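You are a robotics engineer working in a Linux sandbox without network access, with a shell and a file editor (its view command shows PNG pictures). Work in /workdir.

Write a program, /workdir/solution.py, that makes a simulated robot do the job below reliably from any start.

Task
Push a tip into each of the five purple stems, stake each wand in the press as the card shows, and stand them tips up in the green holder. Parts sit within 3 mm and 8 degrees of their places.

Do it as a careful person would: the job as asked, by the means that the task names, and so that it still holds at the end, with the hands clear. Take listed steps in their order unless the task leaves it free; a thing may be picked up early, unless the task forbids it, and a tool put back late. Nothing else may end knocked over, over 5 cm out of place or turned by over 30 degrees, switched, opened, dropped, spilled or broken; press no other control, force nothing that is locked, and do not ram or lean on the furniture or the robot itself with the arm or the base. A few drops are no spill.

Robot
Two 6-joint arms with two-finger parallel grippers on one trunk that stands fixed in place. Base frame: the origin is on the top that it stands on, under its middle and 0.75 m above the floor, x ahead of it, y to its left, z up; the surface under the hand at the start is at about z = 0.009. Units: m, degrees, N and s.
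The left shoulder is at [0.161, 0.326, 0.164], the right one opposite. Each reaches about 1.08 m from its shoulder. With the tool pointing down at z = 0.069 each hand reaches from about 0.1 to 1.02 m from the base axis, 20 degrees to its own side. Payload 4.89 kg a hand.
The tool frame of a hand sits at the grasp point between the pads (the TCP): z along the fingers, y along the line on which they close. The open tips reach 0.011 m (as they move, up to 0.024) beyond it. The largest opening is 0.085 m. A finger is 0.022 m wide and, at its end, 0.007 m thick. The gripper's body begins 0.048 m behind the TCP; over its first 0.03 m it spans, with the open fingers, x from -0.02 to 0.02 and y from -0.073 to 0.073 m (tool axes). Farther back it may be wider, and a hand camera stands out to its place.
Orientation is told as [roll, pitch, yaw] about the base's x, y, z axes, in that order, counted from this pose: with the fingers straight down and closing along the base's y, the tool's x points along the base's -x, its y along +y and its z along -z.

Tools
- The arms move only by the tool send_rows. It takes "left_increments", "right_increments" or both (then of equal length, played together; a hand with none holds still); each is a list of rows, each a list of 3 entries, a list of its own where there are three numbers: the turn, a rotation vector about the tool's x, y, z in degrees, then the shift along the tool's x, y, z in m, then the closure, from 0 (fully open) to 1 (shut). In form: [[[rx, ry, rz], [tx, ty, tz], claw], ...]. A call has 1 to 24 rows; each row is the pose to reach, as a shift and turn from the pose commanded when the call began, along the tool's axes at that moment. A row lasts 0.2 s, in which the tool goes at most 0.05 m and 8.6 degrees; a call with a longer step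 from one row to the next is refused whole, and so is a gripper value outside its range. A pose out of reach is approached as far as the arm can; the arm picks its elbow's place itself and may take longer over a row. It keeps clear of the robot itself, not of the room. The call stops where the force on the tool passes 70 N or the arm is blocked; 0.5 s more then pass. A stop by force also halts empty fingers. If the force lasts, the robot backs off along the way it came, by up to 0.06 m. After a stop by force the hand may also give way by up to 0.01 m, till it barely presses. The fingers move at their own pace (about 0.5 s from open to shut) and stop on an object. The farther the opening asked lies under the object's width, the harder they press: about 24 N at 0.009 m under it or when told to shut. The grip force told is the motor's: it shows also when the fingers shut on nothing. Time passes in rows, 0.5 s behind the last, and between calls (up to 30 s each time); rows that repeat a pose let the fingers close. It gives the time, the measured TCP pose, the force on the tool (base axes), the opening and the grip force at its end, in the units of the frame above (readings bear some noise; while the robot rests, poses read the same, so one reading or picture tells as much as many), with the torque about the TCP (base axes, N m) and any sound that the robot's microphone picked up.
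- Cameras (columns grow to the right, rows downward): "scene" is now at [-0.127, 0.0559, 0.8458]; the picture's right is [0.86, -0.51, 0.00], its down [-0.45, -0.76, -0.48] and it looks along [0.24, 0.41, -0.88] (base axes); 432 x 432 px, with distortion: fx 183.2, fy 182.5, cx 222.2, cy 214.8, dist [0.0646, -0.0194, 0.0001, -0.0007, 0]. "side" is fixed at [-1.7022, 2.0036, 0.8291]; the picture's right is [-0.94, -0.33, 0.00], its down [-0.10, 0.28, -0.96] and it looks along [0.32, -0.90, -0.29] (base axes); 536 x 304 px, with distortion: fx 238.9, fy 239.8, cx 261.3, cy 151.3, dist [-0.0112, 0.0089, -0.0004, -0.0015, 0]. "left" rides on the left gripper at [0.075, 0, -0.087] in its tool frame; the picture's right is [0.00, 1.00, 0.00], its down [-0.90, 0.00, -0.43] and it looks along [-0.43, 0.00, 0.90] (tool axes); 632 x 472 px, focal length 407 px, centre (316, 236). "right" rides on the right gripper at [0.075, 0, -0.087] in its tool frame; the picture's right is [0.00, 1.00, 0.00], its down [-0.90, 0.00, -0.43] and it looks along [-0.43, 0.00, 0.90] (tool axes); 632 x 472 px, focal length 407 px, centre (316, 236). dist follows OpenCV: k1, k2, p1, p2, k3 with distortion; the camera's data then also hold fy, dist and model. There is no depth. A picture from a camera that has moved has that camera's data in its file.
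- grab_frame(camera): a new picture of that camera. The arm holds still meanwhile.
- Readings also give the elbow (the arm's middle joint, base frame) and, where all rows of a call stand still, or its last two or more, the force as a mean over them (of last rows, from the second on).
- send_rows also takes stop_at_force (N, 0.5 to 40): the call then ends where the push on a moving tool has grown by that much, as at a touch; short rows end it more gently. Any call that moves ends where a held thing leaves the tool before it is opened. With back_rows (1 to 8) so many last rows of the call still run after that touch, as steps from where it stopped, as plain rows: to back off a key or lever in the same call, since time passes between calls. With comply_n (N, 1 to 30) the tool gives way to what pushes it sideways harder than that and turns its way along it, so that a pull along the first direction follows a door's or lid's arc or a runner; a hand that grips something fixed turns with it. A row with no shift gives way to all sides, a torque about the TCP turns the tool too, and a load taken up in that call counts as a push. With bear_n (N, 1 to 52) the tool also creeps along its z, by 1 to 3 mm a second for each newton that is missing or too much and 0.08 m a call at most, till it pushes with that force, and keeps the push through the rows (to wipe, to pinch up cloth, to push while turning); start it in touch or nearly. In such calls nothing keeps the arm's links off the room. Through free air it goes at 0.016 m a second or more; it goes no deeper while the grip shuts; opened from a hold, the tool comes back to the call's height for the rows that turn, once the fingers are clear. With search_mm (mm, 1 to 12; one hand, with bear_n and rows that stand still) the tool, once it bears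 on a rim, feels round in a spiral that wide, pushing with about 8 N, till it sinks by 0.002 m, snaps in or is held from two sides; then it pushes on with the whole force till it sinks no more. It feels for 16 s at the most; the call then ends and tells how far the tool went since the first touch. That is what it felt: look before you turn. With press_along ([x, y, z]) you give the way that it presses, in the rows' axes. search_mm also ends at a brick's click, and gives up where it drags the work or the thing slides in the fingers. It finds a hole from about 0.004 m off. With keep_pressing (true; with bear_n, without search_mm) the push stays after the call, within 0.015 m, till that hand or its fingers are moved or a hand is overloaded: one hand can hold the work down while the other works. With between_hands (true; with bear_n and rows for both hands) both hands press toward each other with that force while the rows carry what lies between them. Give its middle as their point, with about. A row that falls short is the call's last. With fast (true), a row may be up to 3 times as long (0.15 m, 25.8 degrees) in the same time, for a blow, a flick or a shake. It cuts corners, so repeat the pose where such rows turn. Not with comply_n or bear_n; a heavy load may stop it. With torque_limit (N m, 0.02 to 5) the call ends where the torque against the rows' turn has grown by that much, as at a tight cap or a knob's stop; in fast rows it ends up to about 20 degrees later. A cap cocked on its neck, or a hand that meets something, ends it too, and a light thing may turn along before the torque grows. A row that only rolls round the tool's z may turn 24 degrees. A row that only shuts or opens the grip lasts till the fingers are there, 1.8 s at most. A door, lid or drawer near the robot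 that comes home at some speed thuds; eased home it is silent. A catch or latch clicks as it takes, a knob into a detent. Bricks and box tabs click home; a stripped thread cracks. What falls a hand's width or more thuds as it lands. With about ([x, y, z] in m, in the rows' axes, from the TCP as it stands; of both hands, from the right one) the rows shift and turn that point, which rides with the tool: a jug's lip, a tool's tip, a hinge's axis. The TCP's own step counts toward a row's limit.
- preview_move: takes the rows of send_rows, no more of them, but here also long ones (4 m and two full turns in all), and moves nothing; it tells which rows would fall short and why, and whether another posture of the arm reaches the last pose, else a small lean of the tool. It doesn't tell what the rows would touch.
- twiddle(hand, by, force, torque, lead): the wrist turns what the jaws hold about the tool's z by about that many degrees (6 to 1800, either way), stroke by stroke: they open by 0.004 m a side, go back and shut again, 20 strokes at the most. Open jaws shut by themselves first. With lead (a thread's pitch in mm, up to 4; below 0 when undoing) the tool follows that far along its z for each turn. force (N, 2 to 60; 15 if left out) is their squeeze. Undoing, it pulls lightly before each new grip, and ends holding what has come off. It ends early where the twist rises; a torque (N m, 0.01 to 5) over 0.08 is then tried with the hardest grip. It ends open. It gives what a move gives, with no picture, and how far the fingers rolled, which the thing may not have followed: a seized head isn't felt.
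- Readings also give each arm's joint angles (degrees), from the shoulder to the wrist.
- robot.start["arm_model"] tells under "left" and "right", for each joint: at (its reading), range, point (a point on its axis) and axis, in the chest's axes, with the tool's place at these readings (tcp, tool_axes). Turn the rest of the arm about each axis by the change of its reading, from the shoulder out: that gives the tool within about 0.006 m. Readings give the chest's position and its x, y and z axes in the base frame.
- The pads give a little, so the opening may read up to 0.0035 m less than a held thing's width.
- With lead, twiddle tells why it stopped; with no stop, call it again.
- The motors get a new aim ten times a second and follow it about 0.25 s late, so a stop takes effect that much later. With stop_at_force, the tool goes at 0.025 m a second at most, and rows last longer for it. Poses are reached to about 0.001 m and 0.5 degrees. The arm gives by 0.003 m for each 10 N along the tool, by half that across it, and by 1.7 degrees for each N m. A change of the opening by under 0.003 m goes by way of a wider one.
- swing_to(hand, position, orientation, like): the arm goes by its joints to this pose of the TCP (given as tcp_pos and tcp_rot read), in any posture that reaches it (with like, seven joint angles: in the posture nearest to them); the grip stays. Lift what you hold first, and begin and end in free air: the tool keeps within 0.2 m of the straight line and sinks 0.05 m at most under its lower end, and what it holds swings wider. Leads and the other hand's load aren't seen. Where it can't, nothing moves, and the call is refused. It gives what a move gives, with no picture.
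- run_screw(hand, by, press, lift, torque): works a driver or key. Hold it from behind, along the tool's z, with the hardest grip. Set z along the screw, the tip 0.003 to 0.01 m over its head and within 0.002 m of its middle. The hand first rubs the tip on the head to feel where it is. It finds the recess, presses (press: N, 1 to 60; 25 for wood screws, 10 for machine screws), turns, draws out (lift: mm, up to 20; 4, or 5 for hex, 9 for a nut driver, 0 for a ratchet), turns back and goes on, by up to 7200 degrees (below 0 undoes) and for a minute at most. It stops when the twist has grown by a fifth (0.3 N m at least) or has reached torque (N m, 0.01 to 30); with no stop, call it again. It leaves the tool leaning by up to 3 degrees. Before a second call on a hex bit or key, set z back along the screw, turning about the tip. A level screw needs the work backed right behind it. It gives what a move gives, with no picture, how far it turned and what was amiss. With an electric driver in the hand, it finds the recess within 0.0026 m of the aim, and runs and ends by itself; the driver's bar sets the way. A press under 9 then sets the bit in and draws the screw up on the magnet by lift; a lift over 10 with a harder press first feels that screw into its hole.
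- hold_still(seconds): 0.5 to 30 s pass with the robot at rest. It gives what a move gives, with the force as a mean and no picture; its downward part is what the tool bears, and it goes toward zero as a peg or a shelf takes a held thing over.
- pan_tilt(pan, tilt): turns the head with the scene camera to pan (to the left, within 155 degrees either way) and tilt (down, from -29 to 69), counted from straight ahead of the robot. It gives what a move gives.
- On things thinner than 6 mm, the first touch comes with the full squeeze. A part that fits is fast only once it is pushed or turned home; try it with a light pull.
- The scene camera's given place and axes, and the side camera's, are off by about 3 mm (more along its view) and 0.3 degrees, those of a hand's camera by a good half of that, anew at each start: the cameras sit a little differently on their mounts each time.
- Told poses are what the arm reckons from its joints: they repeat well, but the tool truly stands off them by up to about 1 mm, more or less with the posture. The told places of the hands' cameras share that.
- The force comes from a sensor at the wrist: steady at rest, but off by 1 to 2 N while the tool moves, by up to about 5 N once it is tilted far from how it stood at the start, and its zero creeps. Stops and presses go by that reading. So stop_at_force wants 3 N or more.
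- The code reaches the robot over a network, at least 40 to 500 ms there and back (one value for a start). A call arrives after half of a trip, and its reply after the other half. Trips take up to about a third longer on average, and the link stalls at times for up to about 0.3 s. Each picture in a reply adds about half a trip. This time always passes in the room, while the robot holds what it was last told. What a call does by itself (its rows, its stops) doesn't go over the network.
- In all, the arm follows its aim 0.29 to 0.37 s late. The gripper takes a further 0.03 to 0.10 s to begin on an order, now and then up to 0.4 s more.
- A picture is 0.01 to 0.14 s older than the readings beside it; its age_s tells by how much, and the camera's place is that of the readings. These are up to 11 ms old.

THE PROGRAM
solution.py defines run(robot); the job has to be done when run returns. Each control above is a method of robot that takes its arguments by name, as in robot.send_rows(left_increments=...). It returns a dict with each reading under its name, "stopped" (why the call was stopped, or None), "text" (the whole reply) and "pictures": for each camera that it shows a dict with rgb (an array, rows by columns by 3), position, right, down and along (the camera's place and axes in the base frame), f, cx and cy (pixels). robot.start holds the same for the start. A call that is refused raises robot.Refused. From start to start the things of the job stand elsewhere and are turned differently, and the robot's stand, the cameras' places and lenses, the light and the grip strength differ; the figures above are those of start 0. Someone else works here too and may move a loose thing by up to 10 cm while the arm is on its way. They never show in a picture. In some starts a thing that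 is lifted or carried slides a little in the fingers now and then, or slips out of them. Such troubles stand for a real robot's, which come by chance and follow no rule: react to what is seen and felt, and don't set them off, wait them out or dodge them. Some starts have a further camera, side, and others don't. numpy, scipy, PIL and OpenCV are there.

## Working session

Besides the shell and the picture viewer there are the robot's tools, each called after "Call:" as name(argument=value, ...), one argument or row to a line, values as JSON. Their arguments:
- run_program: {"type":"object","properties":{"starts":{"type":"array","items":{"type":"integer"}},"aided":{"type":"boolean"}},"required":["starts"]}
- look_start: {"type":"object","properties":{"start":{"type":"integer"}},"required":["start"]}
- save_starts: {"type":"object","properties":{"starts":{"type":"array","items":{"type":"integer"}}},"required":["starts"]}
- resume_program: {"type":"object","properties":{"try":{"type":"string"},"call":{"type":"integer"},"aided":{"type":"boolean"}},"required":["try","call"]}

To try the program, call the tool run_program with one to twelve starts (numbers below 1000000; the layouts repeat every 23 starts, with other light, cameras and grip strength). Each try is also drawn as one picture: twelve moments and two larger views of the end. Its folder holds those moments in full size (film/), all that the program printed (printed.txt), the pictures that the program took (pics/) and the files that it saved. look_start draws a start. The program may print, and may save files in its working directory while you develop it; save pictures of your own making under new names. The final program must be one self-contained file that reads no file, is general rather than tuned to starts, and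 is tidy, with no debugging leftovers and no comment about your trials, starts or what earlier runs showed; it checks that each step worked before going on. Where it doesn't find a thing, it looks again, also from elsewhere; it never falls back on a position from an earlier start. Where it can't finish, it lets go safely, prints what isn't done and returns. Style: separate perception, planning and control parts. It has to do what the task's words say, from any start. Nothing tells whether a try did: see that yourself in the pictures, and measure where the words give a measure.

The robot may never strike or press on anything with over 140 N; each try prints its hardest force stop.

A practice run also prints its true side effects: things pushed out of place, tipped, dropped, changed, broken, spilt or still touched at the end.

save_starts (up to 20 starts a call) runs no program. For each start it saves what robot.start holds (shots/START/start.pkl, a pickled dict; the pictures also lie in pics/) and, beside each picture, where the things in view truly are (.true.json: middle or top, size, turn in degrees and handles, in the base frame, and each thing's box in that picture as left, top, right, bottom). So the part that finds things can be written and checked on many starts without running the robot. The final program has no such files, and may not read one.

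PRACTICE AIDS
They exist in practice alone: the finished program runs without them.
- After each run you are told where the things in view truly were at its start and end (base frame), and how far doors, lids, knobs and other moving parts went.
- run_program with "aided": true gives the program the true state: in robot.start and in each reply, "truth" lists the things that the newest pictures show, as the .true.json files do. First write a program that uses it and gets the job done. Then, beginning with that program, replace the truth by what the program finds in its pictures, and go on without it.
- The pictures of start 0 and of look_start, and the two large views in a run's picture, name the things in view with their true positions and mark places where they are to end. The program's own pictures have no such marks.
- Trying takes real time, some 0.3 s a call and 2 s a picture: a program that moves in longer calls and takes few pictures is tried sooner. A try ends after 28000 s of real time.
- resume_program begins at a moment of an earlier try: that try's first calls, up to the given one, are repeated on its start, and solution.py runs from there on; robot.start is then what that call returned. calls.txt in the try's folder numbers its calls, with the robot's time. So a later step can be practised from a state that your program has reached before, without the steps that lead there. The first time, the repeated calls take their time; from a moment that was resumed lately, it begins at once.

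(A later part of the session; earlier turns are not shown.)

```bash
cd /workdir && ls && wc -l src/* && cat src/10_head.py
```

```text
a.py
build.py
dev.py
e1.py
ed.py
exp_ctl.py
geo.py
lg.sh
lib.py
lib0.py
mkres.py
modes.txt
mont.py
ov.py
p1.txt
p2.txt
pics
resume.py
runs
shots
solution.py
src
start0
sv.py
t_plan.py
t_self.py
t_self2.py
v
views.pkl
w2.pkl
x.py
x_survey.py
  200 src/10_head.py
   94 src/20_view.py
  178 src/21_outline.py
  273 src/22_parts.py
  330 src/30_kin.py
  244 src/31_grips.py
   90 src/40_hand.py
  168 src/41_mover.py
  177 src/42_skills.py
  139 src/50_job.py
 1893 total
"""Tip, stake and rack five lip-gloss wands.

Parts: dimensions, geometry, perception, planning, control, the job.
Lengths are in metres; angles are in degrees unless they are joint angles.
"""
import contextlib
import copy
import functools
import itertools
from dataclasses import dataclass

import cv2
import numpy as np
from scipy import ndimage
from scipy.optimize import linear_sum_assignment
from scipy.spatial.transform import Rotation

# ======================================================================
# Dimensions
# ======================================================================

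X, Y, Z = np.eye(3)
WANDS = 5

# A stem is a cap with a hollow shaft; a tip is a head on a shank.
CAP_R, CAP_LEN = 0.009, 0.021
SHAFT_R, STEM_LEN = 0.00275, 0.054
HEAD_R, HEAD_LEN = 0.0027, 0.022
SHANK_R, SHANK_LEN = 0.0012, 0.006
TIP_LEN = HEAD_LEN + SHANK_LEN
WAND_LEN = STEM_LEN + HEAD_LEN

# The station in its own frame: origin on the bench under the anvil, x toward the stop.
RACK_Y = {"yellow": 0.285, "black": 0.355, "green": -0.285}
HOLE_X = -0.024 + 0.042 * np.arange(WANDS)
RACK_X, RACK_HALF, RACK_TOP = (-0.045, 0.165), 0.017, 0.020
HOLE_R, HOLE_FLOOR = 0.0100, 0.011
PLATE_TOP, ANVIL_HALF, ANVIL_TOP = 0.010, (0.009, 0.040), 0.051
GROOVE_Y, GROOVE_Z, GROOVE_HALF = 0.015, 0.0457, 0.0037
STOP_X, STOP_HALF, STOP_TOP = 0.0255, 0.022, 0.065
TRIGGER_X, TRIGGER_Y, TRIGGER_TOP = (-0.049, -0.025), (-0.021, 0.027), 0.037
BENCH_EDGE = 0.43
CARD_FOOT, CARD_HALF, CARD_RISE = (0.25, 0.225), 0.18, (0.137, 0.238)
CARD_LINE = (0.008, 0.164, 0.0245)  # the left end of its red line, from the middle of its foot

# Boxes are (x0, x1, y0, y1, z0, z1); tubes are (radius, points).
PRESS_BOXES = [
    (-0.062, 0.124, -0.160, 0.160, 0, PLATE_TOP),
    (-ANVIL_HALF[0], ANVIL_HALF[0], -ANVIL_HALF[1], ANVIL_HALF[1], 0, ANVIL_TOP),
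    (STOP_X, STOP_X + 0.005, -STOP_HALF, STOP_HALF, 0, STOP_TOP),
    (STOP_X, 0.110, -0.020, 0.020, 0, 0.022),
    (*TRIGGER_X, *TRIGGER_Y, 0, TRIGGER_TOP),
    (0.168, 0.248, -0.035, 0.035, 0, 0.042),
]
MIRRORED_BOXES = [
    (-0.032, 0.032, 0.080, 0.104, 0, 0.078),
    (-0.058, 0.058, 0.080, 0.104, 0, 0.028),
    (-0.024, 0.024, 0.104, 0.155, 0.02, 0.071),
    (-0.013, 0.013, 0.155, 0.205, 0.033, 0.059),
    (-0.047, 0.021, 0.215, 0.221, 0, 0.068),
    (-0.047, -0.041, 0.135, 0.221, 0, 0.068),
]
MIRRORED_TUBES = [
    (0.006, [(0, 0.070, GROOVE_Z), (0, 0.080, GROOVE_Z)]),
    (0.001, [(0, 0.040, GROOVE_Z), (0, 0.070, GROOVE_Z)]),
    (0.005, [(0, 0.218, GROOVE_Z), (0, 0.223, GROOVE_Z)]),
    (0.009, [(0.019, 0.115, 0.07), (0.019, 0.115, 0.102)]),
    (0.009, [(0.019, 0.146, 0.07), (0.019, 0.146, 0.102)]),
    (0.006, [(0.019, 0.146, 0.080), (0.057, 0.171, 0.085), (0.093, 0.171, 0.087), (0.126, 0.162, 0.078),
             (0.150, 0.143, 0.067), (0.176, 0.100, 0.050), (0.191, 0.065, 0.036), (0.197, 0.035, 0.026)]),
    (0.006, [(0.019, 0.115, 0.080), (0.056, 0.140, 0.084), (0.078, 0.142, 0.088), (0.107, 0.137, 0.085),
             (0.132, 0.127, 0.074), (0.151, 0.103, 0.059), (0.167, 0.071, 0.040), (0.177, 0.035, 0.026)]),
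]
ROOM_BOXES = [
    (-0.45, 0.45, -2.0, 0.6, -0.1, 0),
    (0.37, 0.60, -2.0, 2.0, 0, 2.0),
    (0.20, 0.30, -0.225, -0.175, 0, 0.052),
    (-0.09, 0.23, -1.2, -0.32, 0, 0.030),
    (-0.07, 0.18, -1.2, -0.48, 0, 0.090),
    (0.20, 0.40, -1.2, -0.47, 0, 0.300),
]

# The gripper.
FULL_GAP = 0.085
PAD_HALF, PAD_THICK, PAD_LEN = 0.011, 0.007, 0.0375
TOOL_DOWN = np.diag([-1.0, 1.0, -1.0])


# ======================================================================
# Geometry
# ======================================================================

def norm(v):
    return np.linalg.norm(v, axis=-1)


def unit(v):
    v = np.asarray(v, float)
    return v / np.maximum(norm(v), 1e-12)[..., None]


def lattice(*ranges):
    return np.array(list(itertools.product(*ranges)), float)


def heading(angle):
    return np.array([np.cos(np.radians(angle)), np.sin(np.radians(angle)), 0.0])


def turn(axis, angle):
    return Rotation.from_rotvec(unit(axis) * np.radians(angle)).as_matrix()


def angle_between(a, b):
    return np.degrees(np.arccos(np.clip(unit(a) @ unit(b), -1, 1)))


def across(axis):
    """Two unit vectors square to the axis and to each other; the first is level unless the axis is upright."""
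    first = unit(np.cross(axis, X) if abs(axis[2]) > 0.9 else np.cross(Z, axis))
    return first, np.cross(axis, first)


@dataclass(frozen=True, eq=False)
class Pose:
    p: np.ndarray
    R: np.ndarray

    def apply(self, points):
        return np.asarray(points, float) @ self.R.T + self.p

    def local(self, points):
        return (np.asarray(points, float) - self.p) @ self.R

    def inverse(self):
        return Pose(-self.p @ self.R, self.R.T)

    def __mul__(self, other):
        return Pose(self.apply(other.p), self.R @ other.R)

    def shifted(self, shift):
        return Pose(self.p + shift, self.R)

    def rotvec(self):
        return Rotation.from_matrix(self.R).as_rotvec(degrees=True)

    @staticmethod
    def of(numbers):
        """From a shift and a rotation vector."""
        return Pose(np.array(numbers[:3], float), Rotation.from_rotvec(numbers[3:], degrees=True).as_matrix())


def between(start, goal, share):
    twist = Rotation.from_rotvec(share * (start.inverse() * goal).rotvec(), degrees=True)
    return Pose(start.p + share * (goal.p - start.p), start.R @ twist.as_matrix())


def straight_line(start, goal, step=0.006):
    return [between(start, goal, share) for share in np.linspace(0, 1, 2 + int(norm(goal.p - start.p) / step))]


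@dataclass(frozen=True, eq=False)
class Rod:
    """Where a stem, a tip or a wand is: the middle of its lower end, and the way it points."""
    foot: np.ndarray
    axis: np.ndarray

    def at(self, length):
        return self.foot + np.multiply.outer(length, self.axis)

    def moved(self, pose):
        return Rod(pose.apply(self.foot), pose.R @ self.axis)

    @property
    def lean(self):
        return angle_between(self.axis, Z)


CAMERA_MOUNT = Pose(np.array([0.075, 0.0, -0.087]), turn(Y, -25.5) @ turn(Z, 90))


def finger_reach(gap):
    """How far the finger ends lie beyond the TCP at this opening."""
    return np.sqrt(0.0575 ** 2 - (gap / 2 - 0.0057) ** 2) - 0.033


def segment_distance(points, starts, ends):
    """Distances from n points to m segments, n by m."""
    along = ends - starts
    offset = points[:, None] - starts
    share = np.clip((offset * along).sum(-1) / np.maximum((along * along).sum(-1), 1e-12), 0, 1)
    return norm(offset - share[..., None] * along)


def box_distance(points, boxes):
    """Signed distances from n points to m upright boxes, n by m."""
    out = np.maximum(boxes[:, 0::2] - points[:, None], points[:, None] - boxes[:, 1::2])
    return norm(np.maximum(out, 0)) + np.minimum(out.max(-1), 0)
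```

```bash
cd /workdir && cat src/20_view.py src/21_outline.py
```

```text
# ======================================================================
# Perception
# ======================================================================

class View:
    """One picture and where it was taken from; for the hand's camera also the tool's pose and opening."""

    OPPONENTS = {"purple": (0.45, -1, 0.55), "yellow": (0.5, 0.5, -1), "green": (-0.6, 1, -0.4)}

    def __init__(self, picture, tool=None, gap=FULL_GAP):
        self.rgb = np.asarray(picture["rgb"])
        self.size = np.array(self.rgb.shape[1::-1])
        axes = np.c_[picture["right"], picture["down"], picture["along"]]
        self.camera = Pose(np.array(picture["position"], float), Rotation.from_matrix(axes).as_matrix())
        self.focal = np.array([picture["f"], picture.get("fy", picture["f"])])
        self.centre = np.array([picture["cx"], picture["cy"]]) - 0.5
        self.distortion = np.array(picture.get("dist", np.zeros(5)), float)
        self.tool, self.gap = tool, gap
        pixels = self.rgb[::4, ::4].reshape(-1, 3).astype(np.float32) + 1
        pale = pixels[(pixels.min(1) > 0.6 * pixels.max(1)) & (pixels.min(1) > 50) & (pixels.max(1) < 250)]
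        self.gains = np.median(pale[:, 1:2] / pale, axis=0) if len(pale) else np.ones(3, np.float32)

    def from_tool(self):
        """The same view in the tool's frame."""
        view = copy.copy(self)
        view.tool, view.camera = Pose.of(np.zeros(6)), self.tool.inverse() * self.camera
        return view

    def balanced(self):
        return cv2.GaussianBlur(self.rgb * self.gains, (0, 0), 0.7)

    def strength(self, colour):
        """How much of the colour each pixel has, on a scale that mixes evenly across an edge."""
        if colour == "white":
            return self.balanced().min(-1)
        return self.balanced() @ np.float32(self.OPPONENTS[colour])

    def mask(self, colour):
        red, green, blue = np.moveaxis(self.balanced(), -1, 0)
        lead, share = {"purple": (np.minimum(1.6 * (red - green), blue - green), 0.028),
                       "yellow": (np.minimum(red, green) - blue, 0.16),
                       "green": (green - np.maximum(red, blue), 0.08),
                       "red": (red - green - 1.5 * np.abs(green - blue), 0.05)}[colour]
        return lead > share * (red + green + blue) + 3.5

    def pixels(self, seen):
        """Where points given in the camera's frame lie in a picture without distortion."""
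        return self.centre + self.focal * seen[..., :2] / np.maximum(seen[..., 2:], 1e-3)

    def project(self, points):
        return self.pixels(self.camera.local(points))

    def rays(self, pixels):
        flat = ((np.asarray(pixels, float) - self.centre) / self.focal).reshape(-1, 1, 2)
        flat = cv2.undistortPoints(flat, np.eye(3), self.distortion)[:, 0]
        return unit(np.c_[flat, np.ones(len(flat))] @ self.camera.R.T)

    def on_level(self, pixels, height):
        rays = self.rays(pixels)
        return self.camera.p + rays * ((height - self.camera.p[2]) / np.minimum(rays[:, 2:], -1e-3))


def blobs(mask, least):
    """The pixels (column, row) of each patch that has at least so many."""
    labels, _ = ndimage.label(mask)
    patches = [np.argwhere(labels[box] == k)[:, ::-1] + (box[1].start, box[0].start)
               for k, box in enumerate(ndimage.find_objects(labels), 1)]
    return [patch for patch in patches if len(patch) >= least]


def sight_station(views):
    """The station's rough pose from the longest green and yellow bars on the bench, or None."""
    bars = {}
    for view, colour in itertools.product(views, ("green", "yellow")):
        for patch in blobs(ndimage.binary_closing(view.mask(colour), iterations=2), 40):
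            points = view.on_level(patch, 0.7 * RACK_TOP)
            along = np.linalg.eigh(np.cov(points.T))[1][:, -1]
            along *= np.sign(along[0])
            axes = np.c_[along, np.cross(Z, along), Z]
            low, high = np.percentile(points @ axes, [1, 99], axis=0)
            length, width = (high - low)[:2]
            if 0.10 < length < 0.25 and 0.02 < width < min(0.065, length / 2.5) and norm(points[0]) < 1.2:
                bars.setdefault(colour, []).append((abs(length - np.ptp(RACK_X)), axes @ (low + high) / 2, along))
    best = {colour: min(found, key=lambda bar: bar[0]) for colour, found in bars.items()}
    if not best:
        return None
    colour = min(best, key=lambda name: best[name][0])
    _, middle, along = best[colour]
    if len(best) == 2 and max(bar[0] for bar in best.values()) < 0.02:
        along = unit(np.cross(best["yellow"][1] - best["green"][1], Z))
    axes = np.c_[along, np.cross(Z, along), Z]
    return Pose((middle - axes @ (np.mean(RACK_X), RACK_Y[colour], 0)) * (1, 1, 0), axes)


def block(x, y, z):
    return lattice(x, y, z)


def drum(radius, low, high):
    """Corners of a many-sided prism round the z axis."""
    ring = radius * np.array([heading(angle) for angle in range(0, 360, 10)])
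    return np.r_[ring + low * Z, ring + high * Z]


def gripper_solids(gap):
    """Convex pieces round what the gripper hides from its own camera, in the tool's frame."""
    end, inner = finger_reach(gap), gap / 2
    pad = block((-PAD_HALF, PAD_HALF), (inner + 0.001, inner + PAD_THICK + 0.001), (end - PAD_LEN, end + 0.001))
    back = block((-0.009, 0.009), (inner + 0.002, inner + 0.016), (end - 0.055, end - 0.005))
    links = np.r_[block((-0.016, 0.016), (inner + 0.001, inner + 0.034), (end - 0.055, end - 0.037)),
                  block((-0.020, 0.020), (0.008, 0.068 + 0.11 * gap), [-0.072])]
    return [solid * (1, side, 1) for solid in (pad, back, links) for side in (1, -1)]


def hull_of(pixels):
    """Indices of the convex hull's corners, and the outward normals of the sides that follow them."""
    corners = cv2.convexHull(pixels.astype(np.float32), returnPoints=False)[:, 0]
    sides = unit(pixels[np.roll(corners, -1)] - pixels[corners])
    normals = sides[:, ::-1] * (1, -1)
    return corners, normals * np.sign(((pixels[corners] - pixels.mean(0)) * normals).sum())


def outside(points, pixels):
    """How far the points lie outside the convex hull of the pixels."""
    corners, normals = hull_of(pixels)
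    return (points @ normals.T - (pixels[corners] * normals).sum(1)).max(-1)


def in_sight(view, pixels, border=4):
    """Which pixels lie in the picture and not behind the gripper."""
    seen = np.all((pixels > border) & (pixels < view.size - 1 - border), axis=-1)
    for solid in gripper_solids(view.gap):
        seen &= outside(pixels, view.project(view.tool.apply(solid))) > 0
    return seen


def outline(view, solids, seen, spacing=2.5):
    """Points along the outline of a body of convex pieces that has this pose before the camera: in the body's
    frame, in the picture, and their outward normals there."""
    flats = [view.pixels(seen.apply(solid)) for solid in solids]
    found = []
    for solid, flat in zip(solids, flats):
        corners, normals = hull_of(flat)
        loop = np.r_[corners, corners[0]]
        marks = np.r_[0, np.cumsum(norm(np.diff(flat[loop], axis=0)))]
        count = int(np.clip(marks[-1] / spacing, 4, 400))
        place = np.interp((np.arange(count) + 0.5) * marks[-1] / count, marks, range(len(loop)))
        side, share = place.astype(int), place[:, None] % 1
        points = solid[loop[side]] * (1 - share) + solid[loop[side + 1]] * share
        pixels = view.pixels(seen.apply(points))
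        keep = in_sight(view, pixels) & (seen.apply(points)[:, 2] > 0.02)
        for other in flats:
            if other is not flat:
                keep &= outside(pixels, other) > 1.0
        found.append((points[keep], pixels[keep], normals[side][keep]))
    return tuple(np.concatenate(part) for part in zip(*found))


def sample(image, pixels):
    return ndimage.map_coordinates(image, [pixels[..., 1], pixels[..., 0]], order=1, mode="nearest", output=float)


def find_edges(image, pixels, normals, reach):
    """Along each normal, where the image falls most steeply: how far out that is, and by how much a pixel."""
    steps = np.arange(-reach - 2, reach + 2.1, 0.5)
    profiles = sample(image, pixels[:, None] + steps[:, None] * normals[:, None])
    fall = -2 * ndimage.gaussian_filter1d(profiles, 1.4, axis=1, order=1, mode="nearest")
    peak = 4 + np.argmax(fall[:, 4:-4], axis=1)
    before, at, after = (fall[np.arange(len(peak)), peak + k] for k in (-1, 0, 1))
    offsets = steps[peak] + 0.25 * (after - before) / np.maximum(2 * at - before - after, 1e-6)
    return np.clip(offsets, -reach, reach), at * (at >= np.maximum(before, after))


@dataclass
class Fit:
    """The fitted values, the points of the body's outline that were looked for, and by how many pixels
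    each misses an edge."""
    values: np.ndarray
    points: np.ndarray
    misses: np.ndarray

    def support(self, low=-np.inf, high=np.inf, unseen=0.0):
        """The share of the outline between two heights of the body that lies on an edge."""
        some = self.misses[(self.points[:, 2] >= low) & (self.points[:, 2] <= high)]
        return float(np.mean(some < 1.3)) if len(some) > 3 else unseen


def fit_outline(views, colour, solids, place, spread, reaches=(8, 4, 2.5, 2), shown=None):
    """The values for which place(values, view), the body's pose before the camera, lays its outline on the
    colour's edges. The values are expected to lie within about the spread of zero.
    shown(points) tells which points of the body can be seen."""
    spread = np.asarray(spread, float)
    images = [view.strength(colour) for view in views]
    scaled = np.zeros(len(spread) + 1)
    for reach in reaches:
        matches = []
        for view, image in zip(views, images):
            points, pixels, normals = outline(view, solids, place(scaled[:-1] * spread, view))
            if shown is not None:
                points, pixels, normals = (part[shown(points)] for part in (points, pixels, normals))
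            offsets, falls = find_edges(image, pixels, normals, reach)
            matches.append((view, points, pixels + offsets[:, None] * normals, normals, falls))
        trust = np.clip(np.concatenate([match[-1] for match in matches]) / 4 - 0.4, 0, 1)
        if trust.sum() < 8:
            return Fit(scaled[:-1] * spread, np.concatenate([match[1] for match in matches]), trust + np.inf)

        def misses(guess):
            return np.concatenate([
                ((view.pixels(place(guess[:-1] * spread, view).apply(points)) - edges) * normals).sum(1)
                for view, points, edges, normals, _ in matches]) + 0.15 * guess[-1]

        for _ in range(4):
            miss = misses(scaled)
            slopes = np.array([misses(scaled + 0.01 * step) - miss for step in np.eye(len(scaled))]) / 0.01
            weights = trust / (1 + (miss / (0.3 * reach)) ** 2)
            scaled -= np.linalg.solve(slopes * weights @ slopes.T + np.eye(len(scaled)), slopes * weights @ miss + scaled)
    FITS.append((matches, misses(scaled), trust, scaled[-1] * 0.15))  # dev
    del FITS[:-3]  # dev
    return Fit(scaled[:-1] * spread, np.concatenate([match[1] for match in matches]),
               np.where(trust > 0, np.abs(misses(scaled)), np.inf))


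FITS = []  # dev
RACK_SOLIDS = [block(RACK_X, (-RACK_HALF, RACK_HALF), (0, RACK_TOP))]
GROOVE_BANKS = [block((-ANVIL_HALF[0], ANVIL_HALF[0]), sides, [ANVIL_TOP])
                for sides in ((0.0025, GROOVE_Y - GROOVE_HALF), (GROOVE_Y + GROOVE_HALF, ANVIL_HALF[1]))]


def on_rack_top(points):
    return points[:, 2] > RACK_TOP - 1e-4


def before_trigger(points):
    """Which edges of the anvil stand out against the black trigger."""
    return (points[:, 0] < -0.003) & (points[:, 1] < TRIGGER_Y[1] - 0.003)


def level_pose(values):
    """From a shift and a turn about the vertical."""
    return Pose(np.array(values[:3]), turn(Z, values[3]))


def fit_fixture(views, name, guess, spread, reaches):
    """The pose of a rack, or of the press, and the support for it."""
    def place(values, view):
        return view.camera.inverse() * guess * level_pose(values)

    if name == "press":
        fit = fit_outline(views, "white", GROOVE_BANKS, place, spread, reaches, before_trigger)
    else:
        fit = fit_outline(views, name, RACK_SOLIDS, place, spread, reaches, on_rack_top)
    return guess * level_pose(fit.values), fit.support()


def calibrate(views, rack, turn_spread):
    """The camera's pose on the tool and the yellow rack's pose, from views of the rack from all round."""
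    def place(values, view):
        return (view.tool * CAMERA_MOUNT * Pose.of(values[:6])).inverse() * rack * level_pose(values[6:])

    spread = (0.002, 0.002, 0.003, 0.3, 0.3, 0.3, 0.01, 0.01, 0.0003, turn_spread)
    fit = fit_outline(views, "yellow", RACK_SOLIDS, place, spread, (16, 8, 4, 2.5, 2))
    return CAMERA_MOUNT * Pose.of(fit.values[:6]), rack * level_pose(fit.values[6:]), fit.support()


def fixture_shift(view, station, name):
    """How far a rack or the press seems to lie off its place in this view; the arm's posture makes the difference."""
    guess = station * Pose(RACK_Y.get(name, 0) * Y, np.eye(3))
    pose, support = fit_fixture([view], name, guess, (0.001, 0.001, 0.00002, 0.01), (5, 3, 2))
    log("   shift", name, ((pose.p - guess.p) * 1000).round(2), round(support, 2))  # dev
    return (pose.p - guess.p) * (support > 0.6 and norm(pose.p - guess.p) < 0.0016)
```

```bash
cd /workdir && cat src/22_parts.py
```

```text
STEM_SOLIDS = [np.r_[drum(CAP_R - 0.0007, 0, CAP_LEN), drum(CAP_R, 0.0007, CAP_LEN)],
               drum(SHAFT_R, CAP_LEN, STEM_LEN - 0.0003)]
STEM_CORE = np.r_[drum(0.7 * CAP_R, 0.003, CAP_LEN - 0.002)[::6], np.outer(np.linspace(0.027, 0.051, 12), Z)]


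def rod_frame(rod):
    return Pose(rod.foot, np.column_stack([*across(rod.axis), rod.axis]))


def directions(count):
    """Unit vectors spread evenly over the sphere."""
    heights = np.linspace(-1, 1, count)
    return np.array([np.sqrt(1 - z * z) * heading(137.508 * k) + z * Z for k, z in enumerate(heights)])


def nudged(rod, values):
    """The rod shifted, and turned about a point near its middle."""
    pivot = rod.at(0.02)
    return Rod(rod.foot - pivot, rod.axis).moved(Pose.of(values).shifted(pivot))


def fit_stem(views, rod, spread, shown, reaches=(8, 4, 2.5, 2)):
    """The stem near this rod, and its fit."""
    fit = fit_outline(views, "purple", STEM_SOLIDS,
                      lambda values, view: view.camera.inverse() * rod_frame(nudged(rod, values)), spread, reaches, shown)
    return nudged(rod, fit.values), fit


def uncovered(rod, tipped):
    """Tells which points of a stem are not down in a rack's hole, in the shade at its foot or behind its tip."""
    floor = RACK_TOP + 0.002 if rod.lean < 45 and rod.foot[2] > HOLE_FLOOR / 2 else 0.002
    top = STEM_LEN - 0.001 if tipped else np.inf
    return lambda points: (rod_frame(rod).apply(points)[:, 2] > floor) & (points[:, 2] < top)


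def crossing(origins, rays):
    """The point nearest to all rays, and how far it is from the farthest."""
    flat = np.eye(3) - rays[:, :, None] * rays[:, None, :]
    point = np.linalg.solve(flat.sum(0) + 1e-9 * np.eye(3), np.einsum("kij,kj->i", flat, origins))
    return point, norm(np.einsum("kij,kj->ki", flat, point - origins)).max()


class Shadow:
    """What is purple in a view, leaving out the drawings on the card."""

    def __init__(self, view, card):
        self.view = view
        mask = ndimage.binary_closing(view.mask("purple"), iterations=2)
        for patch in blobs(ndimage.binary_fill_holes(mask) & ~mask, 1):
            mask[patch[:, 1], patch[:, 0]] = np.median(view.rgb[patch[:, 1], patch[:, 0]]) < 50
        self.mask = mask.astype(np.float32)
        self.open = np.zeros(mask.shape, np.uint8)
        self.open[2:-2, 2:-2] = 1
        self.hide(view.tool, gripper_solids(view.gap))
        self.hide(card, [np.array([(share * CARD_RISE[0], y, share * CARD_RISE[1])
                                   for share in np.linspace(0.25, 1, 12)
                                   for y in np.linspace(-CARD_HALF, CARD_HALF, 20)])])

    def hide(self, pose, solids):
        for solid in solids:
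            seen = self.view.camera.local(pose.apply(solid))
            pixels = self.view.pixels(seen[seen[:, 2] > 0.01])
            if len(pixels) > 2:
                cv2.fillConvexPoly(self.open, cv2.convexHull(np.round(pixels).astype(np.int32)), 0)

    def caps(self):
        """For each thick spot, the ray to it and how far off it would be if it were a cap."""
        depth = cv2.GaussianBlur(ndimage.distance_transform_edt(self.mask), (0, 0), 1.5)
        spots = np.argwhere((depth > 4) & (depth == ndimage.maximum_filter(depth, 11)))
        return [(self.view.rays(spot[::-1])[0], CAP_R * self.view.focal[0] / (depth[tuple(spot)] + 1)) for spot in spots]

    def votes(self, points):
        """For each point 1 on purple, -1 off it and 0 out of sight."""
        pixels = self.view.project(points)
        return (2 * sample(self.mask, pixels) - 1) * sample(self.open, pixels)

    def vote(self, rod):
        return self.votes(rod_frame(rod).apply(STEM_CORE)).mean()


def guess_stems(shadows):
    """Rods where two views agree on a cap, each pointing the way that is most purple."""
    caps = [(shadow.view.camera.p, *cap) for shadow in shadows for cap in shadow.caps()]
    ways = directions(700)
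    for pair in itertools.combinations(caps, 2):
        origins, rays, ranges = (np.array(part) for part in zip(*pair))
        if norm(origins[0] - origins[1]) < 0.03:
            continue
        middle, miss = crossing(origins, rays)
        sizes = norm(middle - origins) / ranges
        if miss < 0.003 and 0 < middle[2] < 0.12 and sizes.min() > 0.55 and sizes.max() < 1.7:
            shafts = middle + ways[:, None] * np.linspace(0.014, 0.041, 10)[:, None]
            scores = sum(shadow.votes(shafts).mean(1) for shadow in shadows)
            axis = ways[np.argmax(np.where(shafts[:, -1, 2] > -0.002, scores, -np.inf))]
            yield Rod(middle - CAP_LEN / 2 * axis, axis)


def parallax(views, point):
    """The widest angle between the lines of sight to the point."""
    return max((angle_between(point - a.camera.p, point - b.camera.p) for a in views for b in views), default=0)


def resting_poses(rod, radius):
    """Poses near the rod in which a part of this radius stands or lies flat on the bench, the plate or a rack."""
    for level in (0, PLATE_TOP, RACK_TOP):
        if rod.lean < 20 and abs(rod.foot[2] - level) < 0.005:
            yield Rod(np.r_[rod.at(0.02)[:2], level], Z)
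        if abs(rod.lean - 90) < 12 and abs(rod.at(0.014)[2] - level - radius) < 0.004:
            axis = unit(rod.axis * (1, 1, 0))
            yield Rod(np.r_[rod.at(0.014)[:2], level + radius] - 0.014 * axis, axis)


def find_stems(views, card, tipped):
    """Every stem that at least two of the views show, however it stands or lies."""
    shadows = [Shadow(view, card) for view in views]

    def votes(rod):
        return np.array([shadow.vote(rod) for shadow in shadows])

    stems = []
    for guess in sorted(guess_stems(shadows), key=lambda rod: -votes(rod).sum()):
        if votes(guess).sum() < 0.7:
            continue
        showing = list(itertools.compress(views, votes(guess) > 0))
        rod, _ = fit_stem(showing, guess, (0.003,) * 3 + (10,) * 3, uncovered(guess, tipped), (8, 4))
        rod, fit = fit_stem(showing, rod, (0.003,) * 3 + (10,) * 3, uncovered(rod, tipped), (6, 3, 2))
        support = fit.support()
        log("   stem?", rod.foot.round(4), rod.axis.round(2), round(support, 2), votes(rod).round(1))  # dev
        if support > 0.45 and votes(rod).sum() > 1 and parallax(list(itertools.compress(views, votes(rod) > 0.3)), rod.foot) > 15:
            for flat in resting_poses(rod, CAP_R):
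                flat, fit = fit_stem(showing, flat, (0.002, 0.002, 0.0003, 0, 0, 3), uncovered(flat, tipped), (6, 3, 2))
                rod = flat if fit.support() > support - 0.06 else rod
                log("   flat?", flat.foot.round(4), round(fit.support(), 2))  # dev
            stems.append(rod)
            for shadow in shadows:
                shadow.hide(rod_frame(rod), STEM_SOLIDS)
    return stems


def refit_stem(view, rod, tipped):
    """The stem as this one view shows it, if it is still within a few millimetres of the rod; else None."""
    sight = unit(rod.at(CAP_LEN) - view.camera.p)
    sideways = unit(np.cross(sight, Z))
    ways = np.array([sideways, np.cross(sideways, sight if sight[2] > -0.45 else Z)])

    def moved(values):
        return nudged(rod, np.r_[values[:2] @ ways, values[2] * Z])

    fit = fit_outline([view], "purple", STEM_SOLIDS, lambda values, _: view.camera.inverse() * rod_frame(moved(values)),
                      (0.001, 0.001, 2), (9, 6, 4, 2.5, 2), uncovered(rod, tipped))
    supports = fit.support(), fit.support(CAP_LEN + 0.001, unseen=1), fit.support(STEM_LEN - 0.001, unseen=1)
    log("   refit", ((moved(fit.values).foot - rod.foot) * 1000).round(2), np.round(supports, 2), len(fit.points))  # dev
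    return moved(fit.values) if supports[0] > 0.68 and min(supports) > 0.35 else None


def fit_held_stem(view, hold):
    """Where the stem is between the fingers, in the tool's frame, or None if it isn't to be seen there."""
    view = view.from_tool()

    def lit(points):
        points = rod_frame(hold).apply(points)
        return (np.abs(points[:, 0]) > PAD_HALF + 0.001) | (points[:, 2] > finger_reach(view.gap) + 0.001)

    found, fit = fit_stem([view], hold, (0.0001, 0.0005, 0.0001, 0.3, 0.1, 0.3), lit, (5, 3, 2))
    log("   held", ((found.foot - hold.foot) * 1000).round(2), round(angle_between(found.axis, hold.axis), 1), round(fit.support(), 2), len(fit.points))  # dev
    return found if fit.support() > 0.7 else hold


TIP_PROFILE = [(0.0021, SHANK_LEN), (0.0026, 0.011), (HEAD_R, 0.015), (0.0023, 0.021), (0.0012, TIP_LEN - 0.0004)]
TIP_SOLIDS = [drum(SHANK_R, 0.0002, SHANK_LEN), np.concatenate([drum(radius, z, z) for radius, z in TIP_PROFILE])]


def fit_tip(views, rod, spread, floor=-1.0, reaches=(4, 2.5, 2)):
    fit = fit_outline(views, "white", TIP_SOLIDS,
                      lambda values, view: view.camera.inverse() * rod_frame(nudged(rod, values)),
                      spread, reaches, lambda points: rod_frame(rod).apply(points)[:, 2] > floor)
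    return nudged(rod, fit.values), fit


def streaks(view):
    """For each small bright streak, the rays to its two ends."""
    white = view.strength("white")
    above = cv2.morphologyEx(white, cv2.MORPH_TOPHAT, cv2.getStructuringElement(cv2.MORPH_ELLIPSE, (15, 15)))
    peak = cv2.dilate(above, np.ones((7, 7)))
    found = []
    for patch in blobs((above > 0.1 * white + 4) & (above > 0.45 * peak), 25):
        spreads, ways = np.linalg.eigh(np.cov(patch.T))
        along = (patch - patch.mean(0)) @ ways[:, 1]
        if spreads[1] > 4 * spreads[0] > 2 and np.ptp(along) < 80:
            found.append(view.rays(patch.mean(0) + np.outer([along.min(), along.max()], ways[:, 1])))
    return found


def guess_tips(views):
    """Rods where two views agree on a bright streak of a tip's length."""
    sights = [(view.camera.p, streaks(view)) for view in views]
    for (first, some), (second, others) in itertools.combinations(sights, 2):
        for one, other, order in itertools.product(some, others, (1, -1)):
            if abs(unit(np.cross(one.sum(0), other.sum(0))) @ (first - second)) > 0.003:
                continue
            ends, misses = zip(*(crossing(np.array([first, second]), np.array(rays)) for rays in zip(one, other[::order])))
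            middle, axis = np.mean(ends, axis=0), unit(ends[1] - ends[0])
            if max(misses) < 0.003 and 0.019 < norm(ends[1] - ends[0]) < 0.032 and -0.002 < middle[2] < 0.09:
                yield Rod(middle - TIP_LEN / 2 * axis, axis)


def bright_width(views, rod, lengths):
    """How wide the bright streak along the rod is at these lengths."""
    widths = []
    for view in views:
        points = rod.at(np.asarray(lengths))
        pixels = view.project(points)
        metre = 1000 * (view.project(points + 0.001 * unit(np.cross(rod.axis, points - view.camera.p))) - pixels)
        edges = [find_edges(view.strength("white"), pixels + side * 0.0016 * metre, side * unit(metre), 3)[0] for side in (1, -1)]
        widths += list((0.0032 + sum(edges) / norm(metre))[in_sight(view, pixels)])
    return np.median(widths) if widths else np.inf


def shank_first(views, rod):
    """The rod or its reverse, whichever has the thinner end at its foot."""
    rods = (rod, Rod(rod.at(TIP_LEN), -rod.axis))
    log("   ends", [round(1000 * bright_width(views, rod, np.linspace(0.003, 0.005, 5)), 2) for rod in rods])  # dev
    return min(rods, key=lambda rod: bright_width(views, rod, np.linspace(0.003, 0.005, 5)))


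def settled_tip(views, rod):
    """The tip laid flat, if it lies on the bench, the press's plate or a rack."""
    middle, axis = rod.at(TIP_LEN / 2), unit(rod.axis * (1, 1, 0))
    for level in HEAD_R + np.array([0, PLATE_TOP, RACK_TOP]):
        if abs(rod.axis[2]) < 0.17 and abs(middle[2] - level) < 0.002:
            flat = Rod(np.r_[middle[:2], level] - TIP_LEN / 2 * axis, axis)
            return fit_tip(views, flat, (0.001, 0.001, 0, 0, 0, 3))[0]
    return rod


def find_tips(views, known):
    """Every loose tip that at least two of the views show, away from the known capsules."""
    tips, taken = [], list(known)
    for guess in guess_tips(views):
        if Capsules(taken).distance(guess.at([TIP_LEN / 2]))[0] < 0.001:
            continue
        rod, fit = fit_tip(views, guess, (0.002,) * 3 + (8,) * 3)
        if fit.support() > 0.7:
            rod, fit = fit_tip(views, shank_first(views, rod), (0.001,) * 3 + (4,) * 3)
            log("   tip?", rod.at(0.014).round(4), rod.axis.round(2), round(fit.support(), 2))  # dev
            taken += part_capsules(rod, TIP_LEN)
            tips += [settled_tip(views, rod)] if fit.support() > 0.8 else []
    return tips


def find_card(views, station):
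    """The card's pose from the red line along its foot, or None."""
    usual = station * Pose(np.r_[CARD_FOOT, 0], np.eye(3))
    pixels = [(view, np.argwhere(view.mask("red"))[:, ::-1]) for view in views]
    points = usual.local(np.concatenate([np.zeros((0, 3))] + [
        view.on_level(some, CARD_LINE[2]) for view, some in pixels if len(some)]))
    points = points[(np.abs(points[:, 0]) < 0.12) & (np.abs(points[:, 1]) < CARD_HALF + 0.1)]
    if len(points) < 100:
        return None
    bands = []
    for angle in np.arange(-30, 30.1, 0.5):
        counts, edges = np.histogram(points @ heading(angle), np.arange(-0.2, 0.2, 0.001))
        counts = ndimage.gaussian_filter1d(counts.astype(float), 2)
        bands.append((counts.max(), angle, edges[np.argmax(counts)]))
    _, angle, far = max(bands)
    spans = np.sort(points[np.abs(points @ heading(angle) - far) < 0.004] @ heading(angle + 90))
    line = max(np.split(spans, np.nonzero(np.diff(spans) > 0.015)[0] + 1), key=len)
    if np.ptp(line) < 0.08:
        return None
    end = spans[spans < line[0] + 2 * CARD_LINE[1]][-3]
    return usual * level_pose((0, 0, 0, angle)) * Pose(np.r_[far - CARD_LINE[0], end - CARD_LINE[1], 0], np.eye(3))
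```

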